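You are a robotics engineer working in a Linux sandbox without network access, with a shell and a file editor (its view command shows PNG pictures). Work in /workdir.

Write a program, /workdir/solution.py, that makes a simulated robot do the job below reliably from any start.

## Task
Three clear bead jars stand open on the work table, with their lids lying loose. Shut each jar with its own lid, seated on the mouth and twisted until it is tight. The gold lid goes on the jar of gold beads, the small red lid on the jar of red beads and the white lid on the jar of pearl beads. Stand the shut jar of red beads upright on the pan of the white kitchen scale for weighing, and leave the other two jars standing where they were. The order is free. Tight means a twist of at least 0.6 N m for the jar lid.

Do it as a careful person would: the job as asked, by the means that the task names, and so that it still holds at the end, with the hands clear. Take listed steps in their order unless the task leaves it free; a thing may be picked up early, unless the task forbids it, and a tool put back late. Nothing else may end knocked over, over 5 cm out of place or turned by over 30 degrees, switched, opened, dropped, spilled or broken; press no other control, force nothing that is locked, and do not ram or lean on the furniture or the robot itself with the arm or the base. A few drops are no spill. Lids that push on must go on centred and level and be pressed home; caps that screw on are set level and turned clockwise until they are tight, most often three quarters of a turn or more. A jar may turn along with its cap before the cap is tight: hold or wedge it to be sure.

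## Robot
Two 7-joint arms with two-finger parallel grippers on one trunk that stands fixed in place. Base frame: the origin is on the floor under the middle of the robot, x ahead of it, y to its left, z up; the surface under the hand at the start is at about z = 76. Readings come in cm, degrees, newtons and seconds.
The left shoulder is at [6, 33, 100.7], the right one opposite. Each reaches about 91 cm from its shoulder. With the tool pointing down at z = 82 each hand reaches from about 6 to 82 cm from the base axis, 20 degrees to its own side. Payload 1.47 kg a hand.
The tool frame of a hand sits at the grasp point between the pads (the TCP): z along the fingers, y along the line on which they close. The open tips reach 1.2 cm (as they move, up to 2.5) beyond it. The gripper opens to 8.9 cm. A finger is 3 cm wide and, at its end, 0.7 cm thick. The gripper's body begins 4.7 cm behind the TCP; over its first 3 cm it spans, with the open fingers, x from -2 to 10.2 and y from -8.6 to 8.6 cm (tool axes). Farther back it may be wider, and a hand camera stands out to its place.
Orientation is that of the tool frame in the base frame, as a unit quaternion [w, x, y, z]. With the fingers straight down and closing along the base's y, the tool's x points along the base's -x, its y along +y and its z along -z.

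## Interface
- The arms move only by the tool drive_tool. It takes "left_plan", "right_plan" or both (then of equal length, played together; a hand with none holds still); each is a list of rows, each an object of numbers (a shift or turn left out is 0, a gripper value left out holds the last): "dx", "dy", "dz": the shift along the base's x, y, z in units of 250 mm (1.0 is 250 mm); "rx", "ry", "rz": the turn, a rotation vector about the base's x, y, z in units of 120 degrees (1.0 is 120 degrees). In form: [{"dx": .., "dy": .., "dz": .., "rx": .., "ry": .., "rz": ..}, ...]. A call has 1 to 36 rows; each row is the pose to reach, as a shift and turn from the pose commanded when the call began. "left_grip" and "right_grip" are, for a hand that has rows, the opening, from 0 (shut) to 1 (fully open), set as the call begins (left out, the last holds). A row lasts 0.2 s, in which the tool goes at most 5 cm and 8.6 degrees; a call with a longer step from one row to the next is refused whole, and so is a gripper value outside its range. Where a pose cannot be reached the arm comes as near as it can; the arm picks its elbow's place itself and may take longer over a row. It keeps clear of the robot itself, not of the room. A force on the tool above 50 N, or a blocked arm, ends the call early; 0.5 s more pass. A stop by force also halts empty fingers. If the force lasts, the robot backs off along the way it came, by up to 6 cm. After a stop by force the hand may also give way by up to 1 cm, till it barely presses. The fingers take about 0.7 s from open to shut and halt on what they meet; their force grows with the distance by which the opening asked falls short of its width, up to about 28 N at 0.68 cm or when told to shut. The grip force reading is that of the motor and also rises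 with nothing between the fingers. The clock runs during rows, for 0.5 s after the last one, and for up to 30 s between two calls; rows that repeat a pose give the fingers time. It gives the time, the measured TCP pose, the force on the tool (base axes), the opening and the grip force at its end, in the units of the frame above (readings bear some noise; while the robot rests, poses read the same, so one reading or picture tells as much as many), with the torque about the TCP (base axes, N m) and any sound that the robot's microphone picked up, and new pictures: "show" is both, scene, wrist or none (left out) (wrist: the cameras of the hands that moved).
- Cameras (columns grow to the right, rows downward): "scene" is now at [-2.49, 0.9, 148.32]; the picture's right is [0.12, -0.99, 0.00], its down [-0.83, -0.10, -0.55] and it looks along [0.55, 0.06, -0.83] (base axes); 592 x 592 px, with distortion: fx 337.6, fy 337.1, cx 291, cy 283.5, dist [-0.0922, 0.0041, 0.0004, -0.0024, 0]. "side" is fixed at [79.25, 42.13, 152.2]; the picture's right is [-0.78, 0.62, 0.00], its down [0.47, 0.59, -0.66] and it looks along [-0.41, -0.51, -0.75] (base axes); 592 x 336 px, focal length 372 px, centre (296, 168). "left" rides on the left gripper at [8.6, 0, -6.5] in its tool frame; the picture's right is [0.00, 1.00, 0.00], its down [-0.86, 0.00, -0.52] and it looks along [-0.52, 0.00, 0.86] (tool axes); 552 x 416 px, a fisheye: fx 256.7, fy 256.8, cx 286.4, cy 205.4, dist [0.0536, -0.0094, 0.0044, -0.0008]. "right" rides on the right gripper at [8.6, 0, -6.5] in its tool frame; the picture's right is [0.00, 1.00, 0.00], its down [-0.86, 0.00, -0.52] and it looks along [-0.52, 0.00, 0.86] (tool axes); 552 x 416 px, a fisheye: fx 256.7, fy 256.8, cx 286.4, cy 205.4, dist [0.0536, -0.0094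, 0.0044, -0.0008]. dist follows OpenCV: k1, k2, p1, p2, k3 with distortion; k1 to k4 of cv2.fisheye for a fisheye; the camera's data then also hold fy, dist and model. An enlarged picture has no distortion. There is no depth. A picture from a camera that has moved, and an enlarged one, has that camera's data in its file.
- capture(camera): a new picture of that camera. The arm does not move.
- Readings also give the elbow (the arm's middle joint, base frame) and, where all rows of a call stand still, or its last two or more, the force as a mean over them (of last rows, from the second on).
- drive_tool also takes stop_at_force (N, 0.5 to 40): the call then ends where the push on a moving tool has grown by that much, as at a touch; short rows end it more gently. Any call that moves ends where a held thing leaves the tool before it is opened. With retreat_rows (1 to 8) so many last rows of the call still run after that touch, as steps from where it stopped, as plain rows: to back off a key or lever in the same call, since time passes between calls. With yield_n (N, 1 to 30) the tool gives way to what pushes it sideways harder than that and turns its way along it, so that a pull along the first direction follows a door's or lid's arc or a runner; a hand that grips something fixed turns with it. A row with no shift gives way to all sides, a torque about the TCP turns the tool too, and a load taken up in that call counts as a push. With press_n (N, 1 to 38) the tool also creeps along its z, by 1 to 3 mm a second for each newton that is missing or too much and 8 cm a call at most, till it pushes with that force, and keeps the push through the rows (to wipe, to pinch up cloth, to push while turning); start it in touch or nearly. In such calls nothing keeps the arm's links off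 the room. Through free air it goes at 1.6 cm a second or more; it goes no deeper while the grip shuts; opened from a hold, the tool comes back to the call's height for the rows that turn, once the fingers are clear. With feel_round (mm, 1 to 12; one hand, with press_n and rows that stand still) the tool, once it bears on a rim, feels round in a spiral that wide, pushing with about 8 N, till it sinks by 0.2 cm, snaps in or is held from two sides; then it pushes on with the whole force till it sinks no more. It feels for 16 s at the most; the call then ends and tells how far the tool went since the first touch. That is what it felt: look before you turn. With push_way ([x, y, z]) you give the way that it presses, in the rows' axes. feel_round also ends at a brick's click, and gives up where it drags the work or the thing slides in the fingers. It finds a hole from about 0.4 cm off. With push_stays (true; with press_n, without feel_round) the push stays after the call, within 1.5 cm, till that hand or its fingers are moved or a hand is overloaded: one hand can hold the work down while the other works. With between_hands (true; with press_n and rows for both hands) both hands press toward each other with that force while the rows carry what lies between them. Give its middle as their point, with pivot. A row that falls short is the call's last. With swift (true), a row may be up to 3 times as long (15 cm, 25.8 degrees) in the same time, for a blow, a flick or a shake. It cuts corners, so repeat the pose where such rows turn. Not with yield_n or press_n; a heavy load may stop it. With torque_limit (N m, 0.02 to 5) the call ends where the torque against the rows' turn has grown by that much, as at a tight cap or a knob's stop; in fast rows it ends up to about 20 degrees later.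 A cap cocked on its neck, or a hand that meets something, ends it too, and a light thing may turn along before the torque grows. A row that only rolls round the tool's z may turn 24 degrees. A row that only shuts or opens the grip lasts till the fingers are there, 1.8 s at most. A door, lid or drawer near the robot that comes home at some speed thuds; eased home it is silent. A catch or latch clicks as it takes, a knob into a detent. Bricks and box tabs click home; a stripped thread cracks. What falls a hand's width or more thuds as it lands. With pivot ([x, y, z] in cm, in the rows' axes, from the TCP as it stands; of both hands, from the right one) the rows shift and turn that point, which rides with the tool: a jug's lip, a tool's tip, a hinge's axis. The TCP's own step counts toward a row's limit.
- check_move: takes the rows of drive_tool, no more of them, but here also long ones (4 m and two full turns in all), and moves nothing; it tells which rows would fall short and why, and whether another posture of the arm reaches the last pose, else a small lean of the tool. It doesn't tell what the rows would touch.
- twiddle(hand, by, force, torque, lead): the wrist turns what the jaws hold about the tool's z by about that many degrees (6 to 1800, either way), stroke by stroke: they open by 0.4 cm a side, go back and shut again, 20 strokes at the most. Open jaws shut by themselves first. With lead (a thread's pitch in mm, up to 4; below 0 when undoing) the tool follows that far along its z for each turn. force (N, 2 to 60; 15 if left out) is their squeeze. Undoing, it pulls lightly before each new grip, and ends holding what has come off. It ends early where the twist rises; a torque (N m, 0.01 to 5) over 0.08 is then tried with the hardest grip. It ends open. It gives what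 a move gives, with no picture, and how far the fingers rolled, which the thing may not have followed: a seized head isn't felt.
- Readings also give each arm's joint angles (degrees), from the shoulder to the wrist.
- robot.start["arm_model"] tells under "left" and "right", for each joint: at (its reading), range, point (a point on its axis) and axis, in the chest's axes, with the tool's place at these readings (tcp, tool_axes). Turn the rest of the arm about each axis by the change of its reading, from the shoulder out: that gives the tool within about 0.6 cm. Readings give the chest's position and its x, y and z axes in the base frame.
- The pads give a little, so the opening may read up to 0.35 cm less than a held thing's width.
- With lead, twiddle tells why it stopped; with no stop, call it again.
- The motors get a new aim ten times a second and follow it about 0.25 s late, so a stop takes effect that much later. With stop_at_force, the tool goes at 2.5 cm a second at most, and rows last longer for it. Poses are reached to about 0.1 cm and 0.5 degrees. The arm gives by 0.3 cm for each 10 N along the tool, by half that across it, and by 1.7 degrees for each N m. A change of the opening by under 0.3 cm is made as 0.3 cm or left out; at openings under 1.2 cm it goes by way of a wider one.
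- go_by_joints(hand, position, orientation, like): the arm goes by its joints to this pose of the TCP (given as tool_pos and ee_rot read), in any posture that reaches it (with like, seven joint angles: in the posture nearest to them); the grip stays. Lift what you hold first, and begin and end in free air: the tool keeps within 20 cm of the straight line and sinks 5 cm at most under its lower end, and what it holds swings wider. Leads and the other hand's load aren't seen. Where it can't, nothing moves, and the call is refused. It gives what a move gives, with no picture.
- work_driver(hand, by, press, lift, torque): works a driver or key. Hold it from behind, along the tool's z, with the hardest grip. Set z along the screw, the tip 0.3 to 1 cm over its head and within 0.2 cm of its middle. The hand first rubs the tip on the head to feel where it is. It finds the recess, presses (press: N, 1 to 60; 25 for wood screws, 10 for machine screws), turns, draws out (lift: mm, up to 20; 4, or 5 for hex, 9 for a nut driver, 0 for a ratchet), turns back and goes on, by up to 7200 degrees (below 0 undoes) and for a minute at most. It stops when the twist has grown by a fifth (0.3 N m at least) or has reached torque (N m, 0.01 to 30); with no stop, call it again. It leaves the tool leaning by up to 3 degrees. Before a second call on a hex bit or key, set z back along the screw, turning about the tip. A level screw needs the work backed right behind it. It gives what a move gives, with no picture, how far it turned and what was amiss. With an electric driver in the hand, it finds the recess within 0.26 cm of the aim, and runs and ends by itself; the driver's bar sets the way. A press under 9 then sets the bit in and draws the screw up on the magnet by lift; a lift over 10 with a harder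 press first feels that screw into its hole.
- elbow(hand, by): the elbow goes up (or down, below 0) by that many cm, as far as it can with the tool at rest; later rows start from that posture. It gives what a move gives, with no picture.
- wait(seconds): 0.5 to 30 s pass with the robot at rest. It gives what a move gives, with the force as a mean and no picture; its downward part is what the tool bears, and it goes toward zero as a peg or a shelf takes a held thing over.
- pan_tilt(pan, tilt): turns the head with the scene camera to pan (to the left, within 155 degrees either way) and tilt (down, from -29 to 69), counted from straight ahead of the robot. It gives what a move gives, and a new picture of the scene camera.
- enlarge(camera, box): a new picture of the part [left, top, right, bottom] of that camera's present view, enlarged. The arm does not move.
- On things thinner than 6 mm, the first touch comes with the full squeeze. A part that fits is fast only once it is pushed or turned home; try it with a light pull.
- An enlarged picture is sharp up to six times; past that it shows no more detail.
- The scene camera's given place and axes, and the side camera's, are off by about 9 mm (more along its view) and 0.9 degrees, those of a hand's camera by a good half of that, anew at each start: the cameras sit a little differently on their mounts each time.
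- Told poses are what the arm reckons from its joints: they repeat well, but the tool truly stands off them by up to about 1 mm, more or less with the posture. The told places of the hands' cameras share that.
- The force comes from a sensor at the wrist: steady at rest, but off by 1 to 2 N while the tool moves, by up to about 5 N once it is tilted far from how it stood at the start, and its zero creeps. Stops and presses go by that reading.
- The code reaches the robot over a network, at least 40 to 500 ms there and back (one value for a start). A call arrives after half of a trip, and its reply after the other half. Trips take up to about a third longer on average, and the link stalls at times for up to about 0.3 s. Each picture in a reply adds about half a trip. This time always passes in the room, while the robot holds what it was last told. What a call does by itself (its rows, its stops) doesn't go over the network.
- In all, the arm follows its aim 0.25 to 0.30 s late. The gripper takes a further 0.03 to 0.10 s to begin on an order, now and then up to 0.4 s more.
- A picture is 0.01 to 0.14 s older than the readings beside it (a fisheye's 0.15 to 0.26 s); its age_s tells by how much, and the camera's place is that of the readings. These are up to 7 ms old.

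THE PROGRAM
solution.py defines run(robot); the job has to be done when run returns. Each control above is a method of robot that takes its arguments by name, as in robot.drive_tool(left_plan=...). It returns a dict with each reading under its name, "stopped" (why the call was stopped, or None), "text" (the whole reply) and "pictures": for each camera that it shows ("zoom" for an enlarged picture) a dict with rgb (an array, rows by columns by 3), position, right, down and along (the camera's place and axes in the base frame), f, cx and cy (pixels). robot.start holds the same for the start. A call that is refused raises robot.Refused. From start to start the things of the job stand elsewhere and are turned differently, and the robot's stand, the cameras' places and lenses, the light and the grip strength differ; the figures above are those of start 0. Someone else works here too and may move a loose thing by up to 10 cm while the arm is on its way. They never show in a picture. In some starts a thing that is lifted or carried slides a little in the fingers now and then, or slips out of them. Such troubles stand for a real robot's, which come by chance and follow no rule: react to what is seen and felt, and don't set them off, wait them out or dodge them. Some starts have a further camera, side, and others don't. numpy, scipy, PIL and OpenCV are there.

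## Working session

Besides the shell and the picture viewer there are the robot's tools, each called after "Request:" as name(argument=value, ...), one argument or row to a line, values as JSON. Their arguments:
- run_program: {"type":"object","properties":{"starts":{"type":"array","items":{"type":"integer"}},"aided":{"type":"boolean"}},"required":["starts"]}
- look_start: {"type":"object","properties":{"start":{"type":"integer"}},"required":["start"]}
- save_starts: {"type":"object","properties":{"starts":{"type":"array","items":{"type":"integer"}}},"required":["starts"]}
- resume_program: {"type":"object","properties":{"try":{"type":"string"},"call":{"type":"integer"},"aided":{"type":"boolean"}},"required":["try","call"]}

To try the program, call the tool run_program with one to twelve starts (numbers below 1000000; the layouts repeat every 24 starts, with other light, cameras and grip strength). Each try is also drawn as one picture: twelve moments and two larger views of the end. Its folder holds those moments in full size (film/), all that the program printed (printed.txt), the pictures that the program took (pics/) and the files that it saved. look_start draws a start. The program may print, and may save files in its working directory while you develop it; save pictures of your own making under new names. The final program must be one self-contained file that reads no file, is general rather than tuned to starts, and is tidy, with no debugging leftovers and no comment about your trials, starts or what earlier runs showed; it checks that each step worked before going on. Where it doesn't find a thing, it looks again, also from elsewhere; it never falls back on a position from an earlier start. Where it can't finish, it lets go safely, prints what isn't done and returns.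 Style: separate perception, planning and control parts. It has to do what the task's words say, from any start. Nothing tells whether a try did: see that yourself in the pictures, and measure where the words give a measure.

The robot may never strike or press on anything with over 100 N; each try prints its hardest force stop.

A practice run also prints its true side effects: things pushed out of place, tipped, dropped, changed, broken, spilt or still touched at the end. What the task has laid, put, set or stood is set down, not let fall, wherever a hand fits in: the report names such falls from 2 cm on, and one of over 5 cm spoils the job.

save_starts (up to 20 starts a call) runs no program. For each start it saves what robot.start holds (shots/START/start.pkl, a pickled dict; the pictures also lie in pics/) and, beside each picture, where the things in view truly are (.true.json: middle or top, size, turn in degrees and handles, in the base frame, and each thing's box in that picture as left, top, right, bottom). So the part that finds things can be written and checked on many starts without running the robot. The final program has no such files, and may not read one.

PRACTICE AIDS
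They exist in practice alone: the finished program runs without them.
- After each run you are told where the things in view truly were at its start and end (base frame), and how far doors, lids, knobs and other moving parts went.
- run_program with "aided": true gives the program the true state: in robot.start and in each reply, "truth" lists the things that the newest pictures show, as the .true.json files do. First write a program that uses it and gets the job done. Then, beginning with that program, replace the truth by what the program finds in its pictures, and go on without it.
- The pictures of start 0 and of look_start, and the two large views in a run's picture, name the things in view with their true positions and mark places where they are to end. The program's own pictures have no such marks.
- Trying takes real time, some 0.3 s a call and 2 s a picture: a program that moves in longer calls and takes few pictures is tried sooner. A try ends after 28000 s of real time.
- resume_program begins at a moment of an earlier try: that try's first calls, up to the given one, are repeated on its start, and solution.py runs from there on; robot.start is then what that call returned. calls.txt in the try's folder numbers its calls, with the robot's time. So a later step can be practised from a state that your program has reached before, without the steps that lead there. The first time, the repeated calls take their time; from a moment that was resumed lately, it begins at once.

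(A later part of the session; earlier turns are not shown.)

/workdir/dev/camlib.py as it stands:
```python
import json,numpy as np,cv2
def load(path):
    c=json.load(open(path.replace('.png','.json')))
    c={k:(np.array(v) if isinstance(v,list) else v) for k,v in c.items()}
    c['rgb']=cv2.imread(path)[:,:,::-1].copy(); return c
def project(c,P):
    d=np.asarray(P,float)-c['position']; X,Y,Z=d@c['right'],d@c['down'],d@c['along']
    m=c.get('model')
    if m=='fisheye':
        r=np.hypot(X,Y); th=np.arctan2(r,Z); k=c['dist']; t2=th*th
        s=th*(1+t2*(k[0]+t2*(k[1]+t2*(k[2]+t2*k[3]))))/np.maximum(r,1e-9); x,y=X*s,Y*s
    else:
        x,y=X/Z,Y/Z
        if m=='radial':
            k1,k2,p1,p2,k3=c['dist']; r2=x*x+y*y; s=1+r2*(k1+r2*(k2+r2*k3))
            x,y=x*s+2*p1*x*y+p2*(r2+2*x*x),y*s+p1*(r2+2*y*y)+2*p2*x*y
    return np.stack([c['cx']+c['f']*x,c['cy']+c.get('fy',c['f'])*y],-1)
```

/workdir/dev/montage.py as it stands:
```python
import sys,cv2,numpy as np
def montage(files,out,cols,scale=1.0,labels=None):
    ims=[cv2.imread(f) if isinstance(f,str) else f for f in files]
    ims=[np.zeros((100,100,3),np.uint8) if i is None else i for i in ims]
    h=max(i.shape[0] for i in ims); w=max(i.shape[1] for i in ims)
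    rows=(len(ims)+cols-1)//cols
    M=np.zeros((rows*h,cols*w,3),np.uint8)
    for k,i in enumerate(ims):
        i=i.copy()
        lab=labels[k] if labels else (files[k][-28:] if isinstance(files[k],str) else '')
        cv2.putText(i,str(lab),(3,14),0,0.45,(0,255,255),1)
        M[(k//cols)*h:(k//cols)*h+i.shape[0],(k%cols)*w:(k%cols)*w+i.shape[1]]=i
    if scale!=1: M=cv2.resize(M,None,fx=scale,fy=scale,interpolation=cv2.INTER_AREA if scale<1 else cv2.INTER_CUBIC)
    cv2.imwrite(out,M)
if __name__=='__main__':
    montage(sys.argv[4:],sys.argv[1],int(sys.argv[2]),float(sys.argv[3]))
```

```bash
cd /workdir && cat dev/data.py dev/t_cal.py dev/t_plan.py dev/e10.py
```

```text
import json,glob,pickle,os,re,sys,time
for f in sorted(glob.glob('/workdir/src/*.py')): exec(compile(open(f).read(),f,'exec'))
sys.path.insert(0,'/workdir/dev')
from camlib import load
from montage import montage
np.set_printoptions(suppress=True,precision=2,linewidth=200)
RUNS=sorted(glob.glob('/workdir/runs/01[23]_start*'),key=lambda p:int(p.split('start')[1]))
def truth_of(s):
    th={}
    for f in glob.glob(f'/workdir/shots/{s%24}/pics/*.true.json'):
        for t in json.load(open(f))['things']:
            if 'centre' in t or 'top' in t: th[t['name']]=t
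    S=np.array(th['kitchen scale']['centre'][:2]) if 'kitchen scale' in th else np.array(th['kitchen scale pan']['top'][:2])-[1.8,0]
    o=S-[49,-27]
    T={('jar',c):np.array(th[n+' bead jar']['centre'][:2]) for c,n in (('red','red'),('gold','gold'),('white','pearl'))}
    T.update({('lid','white'):o+[46,14],('lid','gold'):o+[57,26],('lid','red'):o+[67,-21]})
    return T,S
def load_run(path):
    s=int(path.split('start')[1]); L=json.load(open(path+'/log.json'))
    arms={h:Arm(L[0]['arm_model'][h],np.array(L[0]['chest position'])) for h in HANDS}
    files=[f for f in sorted(glob.glob(path+'/pics/*.png')) if '/000_' not in f and 'scene' not in f]
    views=[]
    for f,rec in zip(files,[L[1],L[1]]+L[2:]):
        balls=np.concatenate([arms[h].spheres(np.array(rec[h+'_joint angles']),rec[h+'_grip_width'])[0] for h in HANDS])
        p=load(f); v=View(p,rec['tag'],balls); v.rgb=p['rgb']; v.file=f; views.append(v)
    return s,views,arms,L
exec(open('/workdir/dev/data.py').read())
import pickle
g=Grid(0.2); RES={}; CAL={}
KINDS=(('jar','collar',76+COLLAR_HEIGHT,sight_collars),('lid','lid',77.3,sight_lids))
for path in RUNS[:int(sys.argv[1])]:
    s,views,arms,L=load_run(path); T,S=truth_of(s); t=time.time()
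    for it,slack in enumerate((dict(scene=4,left=1,right=1),dict(scene=.6,left=.5,right=.5))):
        G={};B={}
        for kind,ok,h,f in KINDS:
            A=[x for v in views for x in f(v,g,h)]
            for c in COLOURS:
                grp,b=agree([x for x in A if x.colour==c],views,slack); B[kind,c]=b
                grp=[x for x in grp if x.view.grain(x.point)<0.3]
                for x in grp: x.point,x.fit=fit_outline(x.view,ok,c,x.point)
                if grp: G[kind,c]=grp
        err=calibrate(list(G.values()))
        for grp in G.values():
            for x in grp: x.ray=x.view.axes@(x.point-x.view.eye)
        for v in views: v.correct(err[v.camera])
    CAL[s]=err; line=[]
    for k,grp in G.items():
        for x in grp:
            r=x.ray@x.view.axes; x.point=x.view.eye+r*(x.point[2]-x.view.eye[2])/r[2]
            e=x.point[:2]-T[k]; u=unit(bearing(x.point-x.view.eye))
            RES.setdefault((k,x.view.camera=='scene'),[]).append([e@u,e[0]*u[1]-e[1]*u[0],x.fit,x.view.grain(x.point)])
        w=np.array([1/(0.04+0.4*x.view.grain(x.point))**2 for x in grp])
        line.append('%s%s %.1f %s'%(k[0][0],k[1][0],B[k],w@np.array([x.point[:2] for x in grp])/w.sum()-T[k]))
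    print(s,' '.join(line),'%.1f'%(time.time()-t))
for k in sorted(RES):
    a=np.array(RES[k]); print(k,len(a),'median',np.median(a,0),'sd',a.std(0),'max',np.abs(a[:,:2]).max(0),'minfit %.2f'%a[:,2].min())
for c in ('scene','left','right'): print(c,np.array([CAL[s][c] for s in CAL]).std(0)*[1,1,1,57,57,57],np.array([CAL[s][c] for s in CAL]).mean(0)*[1,1,1,57,57,57])
pickle.dump(CAL,open('/tmp/cal.pkl','wb'))
exec(open('/workdir/dev/data.py').read())
CAL=pickle.load(open('/tmp/cal.pkl','rb'))
def true_clutter(o):
    B=[]
    for t in np.linspace(0,1,25): B.append([*(np.array([82.3,13,76.5])*(1-t)+t*np.array([94,13,108])),1.2])
    for a in np.arange(0,360,20): B.append([*(np.array([85,1.5])+5*unit(a)),80,0.7])
    B+=[[73,-37,78,1.6],[73,-37,79.5,1],[69,45.5,79.5,1.8],[87,33,79,1.8]]
    return np.array(B)+[o[0],o[1],0,0]
def simulate(s,table,P,o):
    C=true_clutter(o); out=[]
    for step in range(14):
        t=time.time(); p=P.next_step(table)
        if p is None: break
        if isinstance(p,Carry):
            poses=np.r_[[p.grip],p.route]; B=P.arms[p.hand].spheres(P.postures(p.hand,poses)[0],7.3)
            q=P.postures(p.hand,poses)[0]
            out.append('carry %s%s %s h%.0f p%.0f ->%s c%.1f n%d lift%.1f q6min%.0f clut%.1f [%.0fs]'%(p.thing[0][0],p.thing[1][0],p.hand[0],p.grip[3],p.grip[4],p.goal[:2].round(),p.cost,len(p.route),p.route[0,2]-p.grip[2],q[:,5].min(),gap_between(B,np.r_[np.zeros((12,4)),C]).min(),time.time()-t))
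            if p.thing[0]=='jar' and p.thing[1]!='red':
                if p.thing[1] in table.shut: table.homes.pop(p.thing[1])
                else: table.homes.setdefault(p.thing[1],table.feet[p.thing])
            table.feet[p.thing]=p.goal
        else:
            poses=np.r_[[p.grip],p.route,make_poses(table.feet['jar',p.colour],86.5,np.array(p.stroke),90)]
            B=P.arms[p.hand].spheres(P.postures(p.hand,poses)[0],6.4); H=P.holding(other_hand(p.hand),p.hold); CC=np.r_[np.zeros((12,4)),C]
            out.append('CAP %s %s hold h%.0f z%.1f stroke%s pick%.0f lift%.0f n%d c%.1f clut%.1f [%.0fs]'%(p.colour,p.hand[0],p.hold[3],p.hold[2],np.round(np.array(p.stroke)-p.hold[3]),p.grip[3],p.route[0,2]-p.grip[2],len(p.route),p.cost,min(gap_between(B,CC).min(),gap_between(H,CC)),time.time()-t))
            table.shut.add(p.colour); table.feet.pop(('lid',p.colour))
    done=len(table.shut)==3 and not table.homes and distance(table.feet['jar','red'],table.pan())<1
    print(s,'DONE' if done else 'FAILED','\n    '+'\n    '.join(out),flush=True)
if __name__=='__main__':
  for path in RUNS:
    if int(path.split('start')[1]) not in eval(sys.argv[1]): continue
    s,views,arms,L=load_run(path); T,S=truth_of(s)
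    for v in views: v.correct(CAL[s][v.camera])
    table=Table(feet={k:at_height(p,76.) for k,p in T.items()},scale=(S,0.0)); table.map_clutter(views)
    simulate(s,table,Planner(arms),S-[49,-27])

def run(robot):
    import json
    np.set_printoptions(suppress=True,precision=1)
    chest=np.array(robot.start['chest position'])
    arms={h:Arm(robot.start['arm_model'][h],chest) for h in HANDS}
    log=[]
    def rec(tag,r):
        log.append(dict({k:v for k,v in r.items() if k not in('pictures','text')},tag=tag))
    def travel(h,p,heading,pitch=90):
        s=1 if h=='left' else -1
        p=np.array([p[0],s*p[1],p[2]],float); R=tool_frame(s*heading,pitch)
        q,ok=arms[h].inverse(p,R); assert ok[0],(h,p,q)
        x,y,z,w=Rotation.from_matrix(R).as_quat()
        r=robot.go_by_joints(hand=h,position=p.tolist(),orientation=[w,x,y,z],like=q[0].tolist())
        if r['stopped'] or np.abs(np.array(r[h+'_joint angles'])-q[0]).max()>6: print(h,r['t'],q[0],r[h+'_joint angles'],r['stopped'])
        return r
    rec('start',robot.start)
    for h in HANDS: r=travel(h,(38,47,106),-100)
    r=robot.drive_tool(left_plan=[{}],right_plan=[{}],left_grip=0.8,right_grip=0.8)
    r=robot.pan_tilt(pan=0,tilt=46); rec('scene',r)
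    robot.enlarge(camera='scene',box=[125,185,325,385]); robot.enlarge(camera='scene',box=[267,185,467,385])
    for h in HANDS:
        for p,hd in (((48,16,100),-175),((60,8,100),-50),((58,22,100),95)):
            travel(h,p,hd); r=robot.wait(seconds=0.5); robot.capture(camera=h); rec(h,r)
        r=travel(h,(38,47,106),-100)
    print(r['t'])
    json.dump(log,open('log.json','w'),default=lambda o:o.tolist())
```

```bash
cd /workdir && cat dev/base.py && cat dev/e9.py && cat dev/e8.py | head -80
```

```text
class Bot:
    def __init__(s,robot):
        s.r=robot; s.last=robot.start
        s.truth={}
        s.note(robot.start)
    def note(s,rep):
        if 'left_tool_pos' in rep: s.last=rep
        return rep
    def pose(s,h): return np.array(s.last[h+'_tool_pos'],float),quat_to_mat(s.last[h+'_ee_rot'])
    def q(s,h): return np.array(s.last[h+'_joint angles'],float)
    def rows(s,h,p=None,R=None,step=4.0,turn=8.0,hold=0):
        p0,R0=s.pose(h)
        d=np.zeros(3) if p is None else np.asarray(p,float)-p0
        w=np.zeros(3) if R is None else np.degrees(rotvec(R@R0.T))
        n=max(1,int(np.ceil(max(np.linalg.norm(d)/step,np.linalg.norm(w)/turn))))
        return [row(d*k/n,w*k/n) for k in range(1,n+1)]+[row(d,w)]*hold
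    def move(s,h,p=None,R=None,grip=None,step=4.0,turn=8.0,hold=0,**kw):
        rows=s.rows(h,p,R,step,turn,hold)
        if grip is not None: kw[h+'_grip']=grip
        kw[h+'_plan']=rows
        return s.note(s.r.drive_tool(**kw))
    def rel(s,h,d=(0,0,0),w=(0,0,0),n=1,hold=0,grip=None,**kw):
        d=np.array(d,float);w=np.array(w,float)
        kw[h+'_plan']=[row(d*k/n,w*k/n) for k in range(1,n+1)]+[row(d,w)]*hold
        if grip is not None: kw[h+'_grip']=grip
        return s.note(s.r.drive_tool(**kw))
    def joints(s,h,p,R,like=None):
        kw={} if like is None else {'like':[float(x) for x in like]}
        return s.note(s.r.go_by_joints(hand=h,position=[float(x) for x in p],orientation=mat_to_quat(R),**kw))
def row(d,w):
    return dict(dx=float(d[0]/25),dy=float(d[1]/25),dz=float(d[2]/25),rx=float(w[0]/120),ry=float(w[1]/120),rz=float(w[2]/120))
def brief(tag,r,h):
    print(tag,'t',r['t'],'pos',r[h+'_tool_pos'],'rot',r[h+'_ee_rot'],'F',r[h+'_wrist_force'],'T',r[h+'_wrist_torque'],'w',r[h+'_grip_width'],'ff',r[h+'_finger_force'],'q',r[h+'_joint angles'],'stopped',r['stopped'])
def lidtruth(r,near):
    out=[]
    for t in r.get('truth',[]):
        if 'jar' in t['name'] and np.hypot(t['centre'][0]-near[0],t['centre'][1]-near[1])<3: out.append((t['name'],t['centre'],t['yaw'],t['tilt'],t['foot_top_z']))
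    return out
def short(tag,r,h):
    R=quat_to_mat(r[h+'_ee_rot']); az=np.degrees(np.arctan2(R[1,0],R[0,0]))
    print(tag,'t',r['t'],r[h+'_tool_pos'],'az %.1f'%az,'F',r[h+'_wrist_force'],'T',r[h+'_wrist_torque'],'w',r[h+'_grip_width'],'ff',r[h+'_finger_force'],'|',(r['stopped'] or '')[:150], [l for l in r['text'].split('\n') if 'sound' in l or 'hear' in l])

SH={'left':np.array([6,33.]),'right':np.array([6,-33.])}
def cur5(b,h):
    p,R=b.pose(h); y=R[:,1]; head=np.degrees(np.arctan2(-y[0],y[1]))+180
    hd=np.array([np.cos(np.radians(head)),np.sin(np.radians(head)),0])
    pitch=np.degrees(np.arctan2(-R[2,2],R[:,2]@hd))
    return unwrap(h,np.r_[p,head,pitch])
def unwrap(h,P):
    P=np.array(P,float); d=P[:2]-SH[h]; rho=np.degrees(np.arctan2(d[1],d[0]))
    P[3]=rho+(P[3]-rho+180)%360-180; return P
def go(b,goals,grip=None,show=None):
    A={h:cur5(b,h) for h in goals}; B={h:unwrap(h,goals[h]) for h in goals}
    n=max(int(np.ceil(max(np.linalg.norm(B[h][:3]-A[h][:3])/4.5,np.linalg.norm(B[h][3:]-A[h][3:])/8.0,1))) for h in goals)
    for s in range(0,n,34):
        kw={}
        for h in goals:
            p0,R0=b.pose(h); rows=[]
            for k in range(s+1,min(n,s+34)+1):
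                P=A[h]+(B[h]-A[h])*k/n
                rows.append(row(P[:3]-p0,np.degrees(rotvec(tool_frame(P[3],P[4])@R0.T))))
            kw[h+'_plan']=rows+[rows[-1]]
            if grip is not None: kw[h+'_grip']=grip
        if show and s+34>=n: kw['show']=show
        r=b.note(robot_.drive_tool(**kw))
    return r
def run(robot):
    global robot_; robot_=robot
    import json
    np.set_printoptions(suppress=True,precision=2)
    b=Bot(robot); log=[]
    def rec(tag,r):
        print(tag,r['t'],cur5(b,'left'),b.q('left'),cur5(b,'right'),b.q('right'),r['stopped'])
        log.append({k:v for k,v in r.items() if k not in('pictures','text')})
    rec('start',robot.start)
    r=go(b,{'left':[38,46,106,-120,90],'right':[38,-46,106,120,90]},grip=0.1); rec('aside',r)
    r=robot.pan_tilt(pan=0,tilt=48); rec('scene',r)
    robot.enlarge(camera='scene',box=[130,180,330,380]); robot.enlarge(camera='scene',box=[270,180,470,380])
    r=go(b,{'left':[52,20,102,-170,90],'right':[52,-20,102,170,90]},show='wrist'); rec('L1',r)
    r=go(b,{'left':[60,20,102,-70,90],'right':[60,-20,102,70,90]},show='wrist'); rec('L2',r)
    r=go(b,{'left':[60,16,102,100,90],'right':[60,-16,102,-100,90]},show='wrist'); rec('L3',r)
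    json.dump(log,open('log.json','w'),default=lambda o:o.tolist())

def run(robot):
    np.set_printoptions(suppress=True,precision=2)
    b=Bot(robot)
    J=np.array([58.3,9.0])
    short('start',b.last,'left')
    r=robot.capture(camera='right'); print(lidtruth(r,J))
    z=b.pose('left')[0][2]; C=b.pose('left')[0][:2]
    r=b.rel('left',d=[0,0,-0.15],hold=1); short('push',r,'left')
    for k in range(14):
        r=b.rel('left',d=[0,0,-0.04],w=[0,0,-45],n=9,torque_limit=0.2); short('turn',r,'left'); print('     ',r['right_tool_pos'],r['right_wrist_torque'],r['right_wrist_force'])
        stop=r['stopped']
        r=robot.capture(camera='right'); print(lidtruth(r,J))
        if stop: break
        z-=0.04
        r=b.rel('left',grip=0.62,hold=1)
        r=b.move('left',np.r_[C,z],down_frame(115)); short(' back',r,'left')
        r=b.move('left',np.r_[C,z],down_frame(115)); short(' back',r,'left')
        r=b.rel('left',grip=0.0,hold=1); short(' shut',r,'left')
    r=b.rel('left',grip=0.62,hold=1)
    r=b.move('left',np.r_[C,z],down_frame(125)); short(' back',r,'left')
    r=b.move('left',np.r_[C,z],down_frame(125)); short(' back',r,'left')
    r=b.rel('left',grip=0.0,hold=1); short(' shut',r,'left')
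    for k in range(18):
        r=b.rel('left',w=[0,0,-4],n=2,hold=2); short('inch',r,'left'); print('     ',r['right_tool_pos'],r['right_wrist_torque'],r['right_wrist_force'],lidtruth(r,J))
    r=robot.capture(camera='right'); print(lidtruth(r,J))
```

View /workdir/start0/pics/000_scene.png

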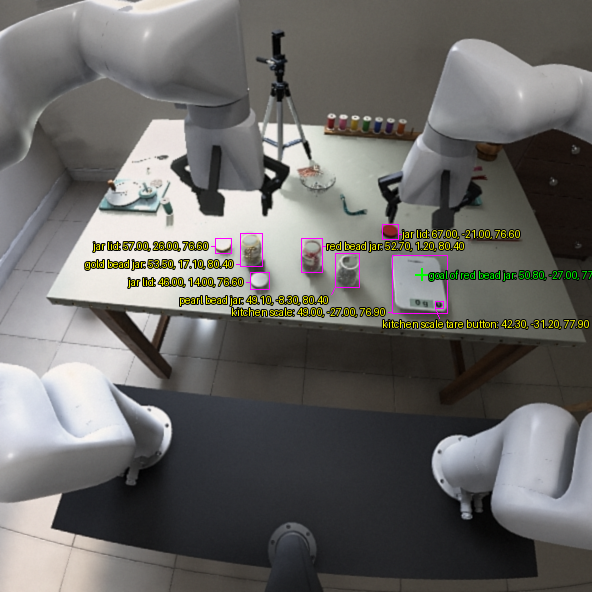

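```bash
cd /workdir && ls runs/010_start2 runs/010_start2/pics && cat runs/010_start2/printed.txt | head -80; nproc; python3 -c "
import json
d=json.load(open('shots/0/pics/000_scene.true.json'))
for t in d['things']: print(t)
"
```

```text
runs/010_start2:
calls.txt
film
film.png
pics
printed.txt
solution.py

runs/010_start2/pics:
035_right.json
035_right.png
038_right.json
038_right.png
046_right.json
046_right.png
054_right.json
054_right.png
061_right.json
061_right.png
069_right.json
069_right.png
076_right.json
076_right.png
105_right.json
105_right.png
start t 38.8 [58.24, 9.19, 86.74] az 89.8 F [0.1, -0.2, 0.4] T [-0.02, 0.02, 0.0] w 4.54 ff 27.5 | stopped in row 2 (left hand): it sank and bears again, or is held from two sides; the commanded pose is now the measured one []
[('pearl bead jar', [58.2, 9.0, 80.4], 128.0, 0, [76.0, 84.8]), ('jar lid', [58.2, 9.1, 84.8], -90.0, 0, [84.1, 85.5])]
push t 40.1 [58.25, 9.17, 86.74] az 89.8 F [-0.3, 0.1, 2.2] T [0.0, 0.03, 0.0] w 4.54 ff 28.1 |  []
turn t 42.5 [58.29, 9.14, 86.69] az 45.0 F [-0.4, -0.1, 2.6] T [0.0, 0.02, 0.03] w 4.54 ff 27.7 |  []
      [58.25, 8.04, 80.42] [-0.12, 0.0, -0.19] [-0.8, 0.7, 0.9]
[('pearl bead jar', [58.2, 9.0, 80.4], 128.0, 0, [76.0, 84.8]), ('jar lid', [58.2, 9.1, 84.8], -135.0, 0, [84.1, 85.4])]
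 back t 46.6 [58.21, 9.19, 86.63] az 115.4 F [0.2, 0.0, 0.0] T [0.02, 0.02, -0.01] w 5.51 ff 0.0 |  []
 back t 47.5 [58.33, 9.14, 86.71] az 114.7 F [0.1, 0.0, -0.1] T [-0.01, 0.02, 0.0] w 5.51 ff 0.0 |  []
 shut t 49.5 [58.24, 9.19, 86.72] az 114.7 F [-0.7, -1.3, 0.0] T [-0.04, 0.03, 0.0] w 4.54 ff 28.4 |  []
turn t 52.0 [58.27, 9.15, 86.65] az 69.6 F [-0.1, -0.4, -0.1] T [-0.03, 0.01, 0.02] w 4.54 ff 27.8 |  []
      [58.25, 8.06, 80.42] [-0.16, -0.03, -0.19] [-0.8, 1.3, 0.7]
[('pearl bead jar', [58.2, 9.1, 80.4], 128.0, 0, [76.0, 84.8]), ('jar lid', [58.2, 9.1, 84.7], -180.0, 0, [84.0, 85.4])]
 back t 55.5 [58.23, 9.2, 86.68] az 115.1 F [-0.2, 0.2, -0.1] T [-0.02, -0.01, 0.01] w 5.54 ff 0.1 |  []
 back t 56.5 [58.26, 9.21, 86.71] az 115.1 F [0.0, 0.2, 0.0] T [-0.02, 0.01, -0.01] w 5.54 ff 0.0 |  []
 shut t 58.4 [58.23, 9.18, 86.72] az 115.1 F [-0.2, 0.2, 0.2] T [-0.02, 0.05, -0.01] w 4.57 ff 27.7 |  []
turn t 60.9 [58.26, 9.19, 86.67] az 70.2 F [0.5, 0.2, 0.0] T [-0.05, 0.0, 0.02] w 4.57 ff 27.3 |  []
      [58.24, 8.05, 80.42] [-0.13, -0.04, -0.16] [-1.3, 0.3, 0.7]
[('pearl bead jar', [58.2, 9.0, 80.4], 128.0, 0, [76.0, 84.8]), ('jar lid', [58.2, 9.1, 84.7], 136.0, 0, [84.0, 85.3])]
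 back t 64.3 [58.24, 9.25, 86.59] az 115.0 F [0.2, 0.2, 0.3] T [-0.02, 0.03, -0.01] w 5.54 ff 0.0 |  []
 back t 65.2 [58.23, 9.1, 86.61] az 114.7 F [0.1, 0.3, 0.0] T [-0.04, 0.03, -0.01] w 5.54 ff 0.1 |  []
 shut t 67.0 [58.24, 9.11, 86.6] az 114.7 F [0.0, 0.2, 0.1] T [-0.01, 0.0, -0.01] w 4.54 ff 27.6 |  []
turn t 69.5 [58.3, 9.13, 86.55] az 70.0 F [-0.4, 0.1, -0.1] T [-0.01, -0.08, 0.02] w 4.54 ff 27.4 |  []
      [58.25, 8.04, 80.42] [-0.09, 0.05, -0.22] [-1.1, 0.6, 0.6]
[('pearl bead jar', [58.2, 9.0, 80.4], 128.0, 0, [76.0, 84.8]), ('jar lid', [58.2, 9.1, 84.6], 91.0, 0, [83.9, 85.3])]
 back t 73.0 [58.2, 9.2, 86.56] az 114.7 F [-0.2, 0.1, 0.1] T [-0.01, -0.02, 0.0] w 5.51 ff 0.1 |  []
 back t 73.9 [58.21, 9.19, 86.57] az 114.8 F [0.0, 0.4, -0.1] T [-0.05, 0.0, -0.01] w 5.51 ff 0.0 |  []
 shut t 75.7 [58.22, 9.21, 86.56] az 114.8 F [0.1, 0.3, 0.0] T [-0.04, 0.0, -0.01] w 4.54 ff 27.5 |  []
turn t 78.2 [58.25, 9.2, 86.53] az 70.1 F [1.1, 0.2, 0.1] T [-0.06, -0.08, 0.03] w 4.54 ff 27.5 |  []
      [58.23, 8.04, 80.42] [-0.14, -0.02, -0.24] [-2.5, 0.6, 1.1]
[('pearl bead jar', [58.2, 9.0, 80.4], 128.0, 0, [76.0, 84.8]), ('jar lid', [58.2, 9.1, 84.6], 46.0, 0, [83.9, 85.2])]
 back t 81.7 [58.23, 9.12, 86.57] az 115.2 F [0.0, 0.1, 0.0] T [-0.01, 0.01, 0.0] w 5.47 ff 0.0 |  []
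 back t 82.6 [58.29, 9.26, 86.56] az 114.7 F [0.2, 0.2, 0.0] T [-0.02, 0.04, -0.01] w 5.47 ff 0.1 |  []
 shut t 84.4 [58.24, 9.22, 86.58] az 114.7 F [-0.7, 0.2, 0.1] T [-0.02, 0.05, 0.0] w 4.54 ff 28.1 |  []
turn t 86.5 [58.27, 9.23, 86.55] az 85.8 F [-0.7, 0.4, -0.2] T [-0.02, 0.03, -0.23] w 4.54 ff 27.7 | stopped in row 7 (left hand): the torque grew by the amount asked; the commanded pose is now the measured one []
      [58.23, 8.05, 80.42] [-0.13, -0.01, 0.03] [-0.6, 0.4, 0.6]
[('pearl bead jar', [58.2, 9.0, 80.4], 128.0, 0, [76.0, 84.8]), ('jar lid', [58.2, 9.1, 84.5], 17.0, 0, [83.9, 85.2])]
 back t 89.8 [58.29, 9.19, 86.56] az 125.0 F [0.0, 0.4, 0.1] T [-0.06, 0.01, 0.0] w 5.54 ff 0.0 |  []
 back t 90.7 [58.15, 9.16, 86.51] az 124.8 F [0.2, 0.3, 0.0] T [-0.02, 0.03, -0.01] w 5.54 ff 0.1 |  []
 shut t 92.2 [58.21, 9.15, 86.55] az 125.4 F [0.6, 0.4, 0.1] T [-0.04, 0.02, 0.0] w 4.54 ff 27.7 |  []
inch t 93.7 [58.19, 9.17, 86.54] az 121.8 F [2.2, 0.1, -0.1] T [-0.04, -0.03, 0.31] w 4.54 ff 27.8 |  []
      [58.23, 8.07, 80.42] [-0.16, -0.12, -0.44] [-3.1, 1.0, 1.0] [('pearl bead jar', [58.2, 9.1, 80.4], 127.0, 0, [76.0, 84.8]), ('jar lid', [58.2, 9.1, 84.5], 13.0, 0, [83.9, 85.2])]
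inch t 95.2 [58.23, 9.15, 86.54] az 117.6 F [1.5, -0.1, 0.0] T [-0.04, 0.02, 0.37] w 4.54 ff 27.3 |  []
      [58.26, 8.05, 80.42] [-0.18, -0.1, -0.48] [-2.3, 1.0, 1.1] [('pearl bead jar', [58.2, 9.0, 80.4], 127.0, 0, [76.0, 84.8]), ('jar lid', [58.3, 9.1, 84.5], 9.0, 0, [83.9, 85.2])]
inch t 96.6 [58.22, 9.14, 86.53] az 114.1 F [1.7, -0.2, 0.2] T [-0.11, -0.01, 0.45] w 4.54 ff 27.8 |  []
      [58.25, 8.05, 80.41] [-0.08, -0.15, -0.61] [-2.9, 0.9, 0.6] [('pearl bead jar', [58.2, 9.0, 80.4], 127.0, 0, [76.0, 84.8]), ('jar lid', [58.2, 9.1, 84.5], 5.0, 0, [83.9, 85.2])]
inch t 98.1 [58.2, 9.18, 86.53] az 110.4 F [2.6, -0.4, 0.2] T [-0.03, -0.01, 0.47] w 4.54 ff 27.7 |  []
      [58.23, 8.07, 80.42] [-0.16, -0.16, -0.62] [-3.6, 1.2, 1.1] [('pearl bead jar', [58.2, 9.1, 80.4], 127.0, 0, [76.0, 84.8]), ('jar lid', [58.2, 9.1, 84.5], 2.0, 0, [83.8, 85.2])]
inch t 99.6 [58.22, 9.17, 86.53] az 106.5 F [2.7, -0.6, 0.0] T [-0.05, -0.02, 0.81] w 4.54 ff 27.7 |  []
      [58.25, 8.06, 80.42] [-0.17, -0.19, -0.96] [-3.4, 1.3, 1.6] [('pearl bead jar', [58.2, 9.1, 80.4], 126.0, 0, [76.0, 84.8]), ('jar lid', [58.2, 9.1, 84.5], -2.0, 0, [83.8, 85.2])]
inch t 101.1 [58.25, 9.23, 86.54] az 102.7 F [1.8, 0.3, 0.1] T [-0.02, -0.01, 0.92] w 4.54 ff 27.6 |  []
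      [58.27, 8.01, 80.41] [-0.07, -0.15, -1.09] [-3.4, 0.7, 1.5] [('pearl bead jar', [58.3, 9.0, 80.4], 126.0, 0, [76.0, 84.8]), ('jar lid', [58.3, 9.0, 84.5], -2.0, 0, [83.8, 85.2])]
inch t 102.6 [58.26, 9.28, 86.54] az 99.2 F [2.2, 1.6, 0.0] T [0.01, -0.08, 1.07] w 4.54 ff 26.9 |  []
      [58.27, 7.96, 80.43] [-0.03, -0.13, -1.24] [-3.4, -0.7, 1.7] [('pearl bead jar', [58.3, 9.0, 80.4], 125.0, 0, [76.0, 84.8]), ('jar lid', [58.3, 9.0, 84.5], -3.0, 0, [83.8, 85.2])]
inch t 104.1 [58.2, 9.19, 86.55] az 94.8 F [2.5, 0.7, 0.1] T [0.01, 0.06, 0.83] w 4.46 ff 26.8 |  []
      [58.22, 8.05, 80.44] [-0.13, -0.2, -0.96] [-3.6, -0.3, 1.3] [('pearl bead jar', [58.2, 8.9, 80.4], 122.0, 0, [76.0, 84.8]), ('jar lid', [58.2, 8.8, 84.5], -6.0, 0, [83.8, 85.2])]
inch t 105.6 [58.22, 9.12, 86.52] az 90.4 F [2.2, -1.5, 0.0] T [-0.05, 0.02, 0.78] w 4.46 ff 27.0 |  []
      [58.22, 8.14, 80.43] [-0.24, -0.17, -0.92] [-3.2, 1.9, 1.0] [('pearl bead jar', [58.2, 8.8, 80.4], 118.0, 0, [76.0, 84.8]), ('jar lid', [58.2, 8.7, 84.5], -11.0, 0, [83.8, 85.2])]
inch t 107.1 [58.25, 9.17, 86.52] az 87.1 F [2.6, -1.2, 0.0] T [-0.04, -0.01, 1.06] w 4.46 ff 26.9 |  []
      [58.23, 8.11, 80.42] [-0.17, -0.15, -1.18] [-3.3, 1.9, 1.3] [('pearl bead jar', [58.2, 8.8, 80.4], 114.0, 0, [76.0, 84.8]), ('jar lid', [58.2, 8.8, 84.5], -14.0, 0, [83.8, 85.2])]
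inch t 108.5 [58.28, 9.29, 86.53] az 82.5 F [2.8, 0.3, -0.1] T [0.0, 0.01, 0.83] w 4.46 ff 26.6 |  []
      [58.25, 8.05, 80.42] [-0.14, -0.17, -0.94] [-3.8, 0.6, 1.3] [('pearl bead jar', [58.2, 8.9, 80.4], 110.0, 0, [76.0, 84.8]), ('jar lid', [58.2, 8.9, 84.5], -18.0, 0, [83.8, 85.2])]
inch t 110.0 [58.33, 9.31, 86.54] az 78.2 F [3.2, 1.4, -0.1] T [0.07, -0.05, 0.58] w 4.46 ff 26.3 |  []
      [58.24, 7.97, 80.41] [-0.14, -0.13, -0.72] [-4.5, -0.9, 1.3] [('pearl bead jar', [58.2, 9.0, 80.4], 105.0, 0, [76.0, 84.8]), ('jar lid', [58.2, 9.0, 84.5], -23.0, 0, [83.8, 85.2])]
inch t 111.5 [58.33, 9.29, 86.54] az 74.8 F [3.0, 0.1, -0.1] T [0.02, -0.03, 0.99] w 4.46 ff 26.6 |  []
      [58.22, 8.03, 80.43] [-0.22, -0.17, -1.09] [-3.8, 0.9, 1.5] [('pearl bead jar', [58.2, 9.0, 80.4], 102.0, 0, [76.0, 84.8]), ('jar lid', [58.2, 8.9, 84.5], -26.0, 0, [83.8, 85.2])]
inch t 113.0 [58.31, 9.26, 86.55] az 71.6 F [4.5, -0.3, 0.0] T [0.02, -0.04, 1.25] w 4.46 ff 26.8 |  []
      [58.2, 8.06, 80.44] [-0.24, -0.29, -1.37] [-5.4, 0.9, 1.6] [('pearl bead jar', [58.2, 8.9, 80.4], 100.0, 1, [76.0, 84.9]), ('jar lid', [58.2, 8.9, 84.5], -28.0, 1, [83.8, 85.2])]
inch t 114.5 [58.34, 9.19, 86.59] az 67.6 F [5.0, -1.1, 0.0] T [0.07, 0.01, 1.32] w 4.54 ff 27.5 |  []
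      [58.19, 8.12, 80.43] [-0.32, -0.32, -1.45] [-5.8, 1.3, 2.1] [('pearl bead jar', [58.2, 8.9, 80.4], 98.0, 1, [76.0, 84.9]), ('jar lid', [58.2, 8.8, 84.5], -31.0, 1, [83.8, 85.2])]
inch t 116.0 [58.37, 9.3, 86.55] az 63.1 F [5.3, -0.5, 0.1] T [0.02, 0.06, 1.06] w 4.54 ff 27.9 |  []
      [58.14, 8.12, 80.44] [-0.2, -0.38, -1.19] [-6.1, 0.5, 2.2] [('pearl bead jar', [58.1, 8.8, 80.5], 98.0, 2, [76.0, 84.9]), ('jar lid', [58.1, 8.7, 84.5], -31.0, 2, [83.8, 85.3])]
inch t 117.5 [58.44, 9.38, 86.57] az 59.0 F [6.1, 0.4, -0.1] T [0.06, 0.02, 0.92] w 4.57 ff 28.2 |  []
      [58.11, 8.12, 80.43] [-0.14, -0.42, -1.01] [-6.8, -0.1, 2.3] [('pearl bead jar', [58.1, 8.8, 80.5], 98.0, 2, [76.0, 85.0]), ('jar lid', [58.0, 8.7, 84.6], -31.0, 2, [83.8, 85.3])]
inch t 119.0 [58.5, 9.43, 86.58] az 54.9 F [6.7, 1.0, -0.1] T [0.09, 0.04, 0.88] w 4.54 ff 27.8 |  []
      [58.06, 8.13, 80.43] [-0.2, -0.42, -0.97] [-7.9, -0.6, 3.1] [('pearl bead jar', [58.0, 8.8, 80.5], 97.0, 2, [75.9, 85.0]), ('jar lid', [58.0, 8.7, 84.6], -31.0, 2, [83.8, 85.3])]
[('pearl bead jar', [58.0, 8.8, 80.5], 97.0, 2, [75.9, 85.0]), ('jar lid', [58.0, 8.7, 84.6], -31.0, 2, [83.8, 85.3])]
2
{'name': 'gold bead jar', 'centre': [53.5, 17.1, 80.4], 'size': [5.4, 5.4, 8.8], 'yaw': -15.0, 'tilt': 0, 'foot_top_z': [76.0, 84.8], 'box': [240, 233, 262, 266]}
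{'name': 'red bead jar', 'centre': [52.7, 1.2, 80.4], 'size': [5.4, 5.4, 8.8], 'yaw': -135.0, 'tilt': 0, 'foot_top_z': [76.0, 84.8], 'box': [301, 238, 322, 272]}
{'name': 'pearl bead jar', 'centre': [49.1, -8.3, 80.4], 'size': [5.4, 5.4, 8.8], 'yaw': 147.0, 'tilt': 0, 'foot_top_z': [76.0, 84.8], 'box': [335, 253, 359, 287]}
{'name': 'kitchen scale pan', 'top': [50.8, -27.0, 77.8], 'size': [10.6, 9.0], 'yaw': -90.0}
{'name': 'kitchen scale', 'centre': [49.0, -27.0, 76.9], 'size': [13.0, 17.0, 1.8], 'yaw': -90.0, 'tilt': 0, 'foot_top_z': [76.0, 77.8], 'box': [392, 255, 447, 313]}
{'name': 'kitchen scale tare button', 'centre': [42.3, -31.2, 77.9], 'handles': [[42.3, -31.2, 78.1]], 'moves': 'slides', 'axis': [0.0, 0.0, -1.0], 'now': -0.0, 'shut_open': [0.0, 0.2], 'box': [435, 301, 443, 308]}
{'name': 'jar lid', 'centre': [46.0, 14.0, 76.6], 'size': [4.6, 4.6, 1.3], 'yaw': -90.0, 'tilt': 0, 'foot_top_z': [76.0, 77.3], 'box': [250, 272, 269, 289]}
{'name': 'jar lid', 'centre': [67.0, -21.0, 76.6], 'size': [4.6, 4.6, 1.3], 'yaw': -90.0, 'tilt': 0, 'foot_top_z': [76.0, 77.3], 'box': [382, 224, 398, 239]}
{'name': 'jar lid', 'centre': [57.0, 26.0, 76.6], 'size': [4.6, 4.6, 1.3], 'yaw': -90.0, 'tilt': 0, 'foot_top_z': [76.0, 77.3], 'box': [215, 238, 231, 253]}
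```

```bash
cd /workdir && cat dev/e5.py; echo ------; cat dev/e6.py; echo -----; cat dev/e7.py; echo; cut -c1-260 runs/008_start2/printed.txt | head -60
```

```text
def run(robot):
    b=Bot(robot)
    J=np.array([58.3,9.0])
    r=b.move('left',np.r_[J+[0.2,-0.1],87.8],hold=1); short('off',r,'left')
    r=b.rel('left',hold=1,press_n=8,feel_round=5); short('feel',r,'left'); print(r['text'].split('\n')[-3:]); print([k for k in r])
    r=b.note(robot.wait(seconds=0.5)); short('wait',r,'left')
    r=robot.capture(camera='right'); print(lidtruth(r,J))
    z=b.pose('left')[0][2]; C=b.pose('left')[0][:2]
    for k in range(10):
        r=b.rel('left',d=[0,0,-0.05],w=[0,0,-60],n=12,torque_limit=0.25); short('turn',r,'left'); short('     ',r,'right')
        stop=r['stopped']
        r=robot.capture(camera='right'); print(lidtruth(r,J))
        if stop: break
        z-=0.05
        r=b.rel('left',grip=0.62,hold=1); short(' open',r,'left')
        r=b.move('left',np.r_[C,z],down_frame(120),turn=15); short(' back',r,'left')
        r=b.move('left',np.r_[C,z],down_frame(120),turn=15); short(' back',r,'left')
        r=b.rel('left',grip=0.0,hold=1); short(' shut',r,'left')
    r=b.rel('left',grip=0.62,hold=1); short(' open',r,'left')
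    r=b.move('left',np.r_[C,z],down_frame(120),turn=15); short(' back',r,'left')
    r=b.rel('left',grip=0.0,hold=1); short(' shut',r,'left')
    for k in range(16):
        r=b.rel('left',w=[0,0,-4],n=2,hold=2); short('inch',r,'left'); short('     ',r,'right')
        print(lidtruth(r,J))
    r=robot.capture(camera='right'); print(lidtruth(r,J))
------

def run(robot):
    b=Bot(robot)
    J=np.array([58.25,9.1])
    R=down_frame(90)
    b.move('left',np.r_[J,88.2],R,hold=1)
    robot.capture(camera='right'); robot.enlarge(camera='right',box=[186,130,386,330])
    r=b.note(robot.wait(seconds=1)); F0=np.array(r['left_wrist_force']); T0=np.array(r['left_wrist_torque']); print(F0,T0)
    for dx in (-.3,-.2,-.1,0,.1,.2,.3):
        for dy in (-.3,-.2,-.1,0,.1,.2,.3):
            b.move('left',np.r_[J+[dx,dy],87.8],R,hold=1)
            r=b.rel('left',[0,0,-1.4],n=6,stop_at_force=4); p=np.array(r['left_tool_pos'])
            r=b.rel('left',[0,0,-0.2],n=1,hold=3); F=np.array(r['left_wrist_force'])-F0; T=np.array(r['left_wrist_torque'])-T0
            rx=100*(-0.026*F[0]-T[1])/F[2]; ry=100*(T[0]-0.026*F[1])/F[2]
            print('grid %.1f %.1f'%(dx,dy),np.round(p-np.r_[J,0],2),r['left_tool_pos'][2],'F',F.round(1),'contact %.1f %.1f'%(rx,ry),r['right_tool_pos'],r['left_grip_width'])
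            b.rel('left',[0,0,87.9-r['left_tool_pos'][2]],n=2)
    r=robot.capture(camera='right'); print(lidtruth(r,J))
-----

def spiral(rmax,pitch,step,r0=0.03):
    pts=[];a=0;r=r0
    while r<rmax:
        pts.append([r*np.cos(a),r*np.sin(a),0]); a+=min(step/r,1.0); r=r0+pitch*a/(2*np.pi)
    return np.array(pts)
def run(robot):
    np.set_printoptions(suppress=True,precision=2)
    b=Bot(robot)
    J=np.array([58.19,9.08])
    R=down_frame(90)
    b.move('left',np.r_[J,88.2],R,hold=1)
    for mode in ('feel3','spiral4','spiral8'):
      for k,(rad,a) in enumerate([(.12,0),(.12,130),(.12,250),(.2,60),(.2,180),(.2,300),(.27,100),(.27,220)]):
        o=rad*np.array([np.cos(np.radians(a)),np.sin(np.radians(a))])
        b.move('left',np.r_[J+o,87.8],R,hold=1)
        r=b.rel('left',[0,0,-1.4],n=6,stop_at_force=3); p=np.array(r['left_tool_pos']); t0=r['t']
        if mode=='feel3':
            r=b.rel('left',hold=1,press_n=6,feel_round=3); ex=r.get('the left tool went since the first touch')
        else:
            S=spiral(0.33,0.06,0.07); ex=0; prev=np.zeros(3)
            for i in range(0,len(S),24):
                r=b.note(robot.drive_tool(left_plan=[row(s-prev,[0,0,0]) for s in S[i:i+24]],press_n=int(mode[-1]))); prev=S[i:i+24][-1]; ex+=1
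                if r['left_tool_pos'][2]<p[2]-0.25 or r['stopped']: break
        print(mode,rad,a,'from',p-np.r_[J,87.39],'to',np.array(r['left_tool_pos'])-np.r_[J,87.39],'dt %.1f'%(r['t']-t0),ex,r['left_wrist_force'],r['right_tool_pos'],(r['stopped'] or '')[:100])
        b.rel('left',[0,0,88.0-r['left_tool_pos'][2]],n=3)
    r=robot.capture(camera='right'); print(lidtruth(r,J))

[0.1 0.1 0. ] [-0.02  0.02  0.  ]
grid -0.3 -0.3 [-0.36 -0.33 87.38] 87.38 F [-1.2  0.6  3.6] contact 0.0 1.0 [58.24, 8.01, 80.42] 4.54
grid -0.3 -0.2 [-0.25 -0.23 87.4 ] 87.39 F [-0.9  0.4  3.5] contact 1.8 -0.6 [58.24, 8.01, 80.42] 4.54
grid -0.3 -0.1 [-0.26 -0.11 87.37] 87.37 F [-0.2  0.2  2.8] contact 0.5 1.6 [58.23, 8.01, 80.42] 4.54
grid -0.3 0.0 [-2.80e-01 -1.00e-02  8.74e+01] 87.39 F [-0.1  0.   3. ] contact 0.1 3.0 [58.24, 8.0, 80.42] 4.54
grid -0.3 0.1 [-0.31  0.09 87.4 ] 87.39 F [-0.5  0.3  3.1] contact 1.1 -2.5 [58.24, 8.01, 80.42] 4.54
grid -0.3 0.2 [-0.3   0.22 87.41] 87.4 F [-0.5  0.   3. ] contact -0.9 0.0 [58.23, 8.01, 80.42] 4.54
grid -0.3 0.3 [-0.35  0.32 87.4 ] 87.4 F [-0.5  0.2  3.1] contact 0.1 -2.1 [58.24, 8.01, 80.42] 4.54
grid -0.2 -0.3 [-0.16 -0.28 87.39] 87.38 F [0.1 0.1 2.7] contact 1.8 1.0 [58.24, 8.01, 80.42] 4.54
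grid -0.2 -0.2 [-0.09 -0.24 87.39] 87.39 F [-0.4  0.3  3.2] contact -1.9 1.0 [58.24, 8.01, 80.42] 4.54
grid -0.2 -0.1 [-1.500e-01 -6.000e-02  8.737e+01] 87.37 F [-0.8  0.2  3.2] contact 2.5 1.7 [58.24, 8.01, 80.42] 4.54
grid -0.2 0.0 [-1.600e-01 -2.000e-02  8.738e+01] 87.37 F [0.6 0.4 2.7] contact 1.6 -0.4 [58.23, 8.01, 80.42] 4.54
grid -0.2 0.1 [-0.12  0.09 87.38] 87.37 F [-0.6  0.3  3. ] contact 2.5 -0.9 [58.24, 8.0, 80.42] 4.54
grid -0.2 0.2 [-0.17  0.17 87.39] 87.39 F [-0.6  0.1  3. ] contact 2.5 0.2 [58.23, 8.0, 80.42] 4.54
grid -0.2 0.3 [-7.00e-02  2.50e-01  8.74e+01] 87.39 F [ 0.1 -0.1  2.7] contact 2.5 -1.8 [58.23, 8.01, 80.42] 4.54
grid -0.1 -0.3 [-8.000e-02 -3.000e-01  8.741e+01] 87.41 F [-0.8  0.5  3.6] contact -2.2 0.8 [58.24, 8.0, 80.42] 4.54
grid -0.1 -0.2 [-7.000e-02 -2.400e-01  8.741e+01] 87.41 F [-1.1  0.4  3.4] contact -1.8 2.3 [58.24, 8.01, 80.42] 4.54
grid -0.1 -0.1 [-7.000e-02 -3.000e-02  8.675e+01] 86.75 F [0.9 0.5 3.1] contact -1.1 0.5 [58.22, 8.01, 80.41] 4.54
grid -0.1 0.0 [-7.000e-02  0.000e+00  8.674e+01] 86.74 F [0.4 0.4 3.2] contact -0.3 -0.0 [58.23, 8.0, 80.4] 4.54
grid -0.1 0.1 [-6.000e-02  7.000e-02  8.738e+01] 87.19 F [ 0.  -0.2  0.3] contact 3.3 15.1 [58.22, 8.01, 80.39] 4.54
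grid -0.1 0.2 [-0.13  0.16 87.4 ] 87.39 F [-0.2 -0.6  3.2] contact -1.1 -1.1 [58.23, 8.0, 80.39] 4.54
grid -0.1 0.3 [-0.09  0.3  87.4 ] 87.4 F [ 0.3 -0.5  3. ] contact -0.6 -0.6 [58.22, 8.01, 80.39] 4.54
grid 0.0 -0.3 [ 5.000e-02 -2.600e-01  8.739e+01] 87.4 F [0.5 0.4 3. ] contact -2.4 -0.0 [58.22, 8.0, 80.39] 4.54
grid 0.0 -0.2 [ 6.000e-02 -1.900e-01  8.738e+01] 87.38 F [-0.7  0.3  3.3] contact -2.2 1.3 [58.23, 8.0, 80.39] 4.54
grid 0.0 -0.1 [-2.00e-02 -1.20e-01  8.74e+01] 87.39 F [-1.2  0.4  3.5] contact -0.8 2.3 [58.24, 8.0, 80.39] 4.54
grid 0.0 0.0 [-5.000e-02  0.000e+00  8.674e+01] 86.74 F [-0.9  0.7  3.4] contact -2.8 -0.8 [58.25, 7.99, 80.39] 4.54
grid 0.0 0.1 [7.00e-02 9.00e-02 8.74e+01] 87.4 F [-0.8  0.5  3.6] contact -1.9 -0.1 [58.25, 7.99, 80.38] 4.54
grid 0.0 0.2 [4.000e-02 1.800e-01 8.739e+01] 87.39 F [-0.4  0.3  3.2] contact -1.9 0.1 [58.25, 7.99, 80.38] 4.54
grid 0.0 0.3 [7.00e-02 2.50e-01 8.74e+01] 87.39 F [-0.1 -0.2  2.9] contact 1.5 -0.2 [58.23, 8.01, 80.38] 4.54
grid 0.1 -0.3 [ 0.13 -0.32 87.4 ] 87.4 F [-0.5  0.5  3.1] contact -3.5 -0.1 [58.25, 7.99, 80.38] 4.54
grid 0.1 -0.2 [ 0.1  -0.23 87.37] 87.37 F [-0.8  0.6  3.3] contact -2.1 -1.1 [58.25, 7.99, 80.38] 4.54
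grid 0.1 -0.1 [ 0.13 -0.14 87.38] 87.38 F [-0.7  0.4  3.3] contact -1.9 0.3 [58.25, 7.99, 80.38] 4.54
grid 0.1 0.0 [1.30e-01 5.00e-02 8.74e+01] 87.38 F [-0.7  0.6  3.3] contact -1.9 -0.5 [58.25, 7.99, 80.38] 4.54
grid 0.1 0.1 [1.300e-01 3.000e-02 8.739e+01] 87.39 F [-0.7  0.6  3.3] contact -1.9 -0.5 [58.25, 7.99, 80.38] 4.54
grid 0.1 0.2 [ 0.14  0.2  87.37] 87.37 F [0.5 0.3 2.9] contact -2.5 -0.3 [58.24, 7.99, 80.38] 4.54
grid 0.1 0.3 [ 0.21  0.3  87.38] 87.38 F [0.4 0.  3.2] contact -2.2 1.6 [58.24, 8.0, 80.38] 4.54
grid 0.2 -0.3 [ 0.27 -0.35 87.39] 87.39 F [-0.7  0.3  3.2] contact -3.2 0.1 [58.25, 7.99, 80.38] 4.54
grid 0.2 -0.2 [ 0.2  -0.17 87.37] 87.37 F [-0.3  0.   2.9] contact -2.1 2.4 [58.25, 7.99, 80.38] 4.54
grid 0.2 -0.1 [ 0.29 -0.17 87.4 ] 87.4 F [0.3 0.2 3. ] contact -1.6 0.2 [58.24, 7.99, 80.38] 4.54
grid 0.2 0.0 [ 2.500e-01 -5.000e-02  8.737e+01] 87.37 F [-0.4  0.5  2.7] contact -0.7 -1.6 [58.25, 7.99, 80.38] 4.54
grid 0.2 0.1 [2.200e-01 8.000e-02 8.738e+01] 87.38 F [0.7 0.1 2.8] contact -2.1 1.3 [58.24, 7.99, 80.38] 4.54
grid 0.2 0.2 [ 0.22  0.15 87.38] 87.38 F [0.3 0.  2.6] contact -2.6 1.2 [58.24, 7.99, 80.38] 4.54
grid 0.2 0.3 [ 0.27  0.25 87.38] 87.38 F [0.2 0.4 3.1] contact -0.2 -1.0 [58.24, 7.99, 80.38] 4.54
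grid 0.3 -0.3 [ 0.37 -0.34 87.37] 87.38 F [0.3 0.3 3.3] contact -1.1 -0.5 [58.24, 7.99, 80.38] 4.54
grid 0.3 -0.2 [ 0.38 -0.22 87.36] 87.36 F [-0.2  0.   2.9] contact -0.5 2.1 [58.24, 8.0, 80.38] 4.54
grid 0.3 -0.1 [ 0.3  -0.12 87.38] 87.38 F [-0.5  0.5  3.1] contact -1.5 -1.7 [58.25, 7.99, 80.38] 4.54
grid 0.3 0.0 [ 2.800e-01 -2.000e-02  8.739e+01] 87.39 F [-1.1  0.6  3.4] contact -1.2 -1.0 [58.24, 7.99, 80.38] 4.54
grid 0.3 0.1 [3.400e-01 8.000e-02 8.737e+01] 87.37 F [ 0.8 -0.1  2.6] contact -1.6 1.3 [58.24, 7.99, 80.38] 4.54
grid 0.3 0.2 [ 0.38  0.19 87.36] 87.36 F [0.1 0.  2.8] contact -1.9 0.7 [58.24, 7.99, 80.38] 4.54
grid 0.3 0.3 [ 0.31  0.33 87.4 ] 87.39 F [-0.7  0.3  3.1] contact -1.3 0.7 [58.25, 8.0, 80.38] 4.54
[('pearl bead jar', [58.2, 9.0, 80.4], 128.0, 0, [76.0, 84.8]), ('jar lid', [58.5, 9.3, 85.8], -90.0, 0, [85.1, 86.4])]
```

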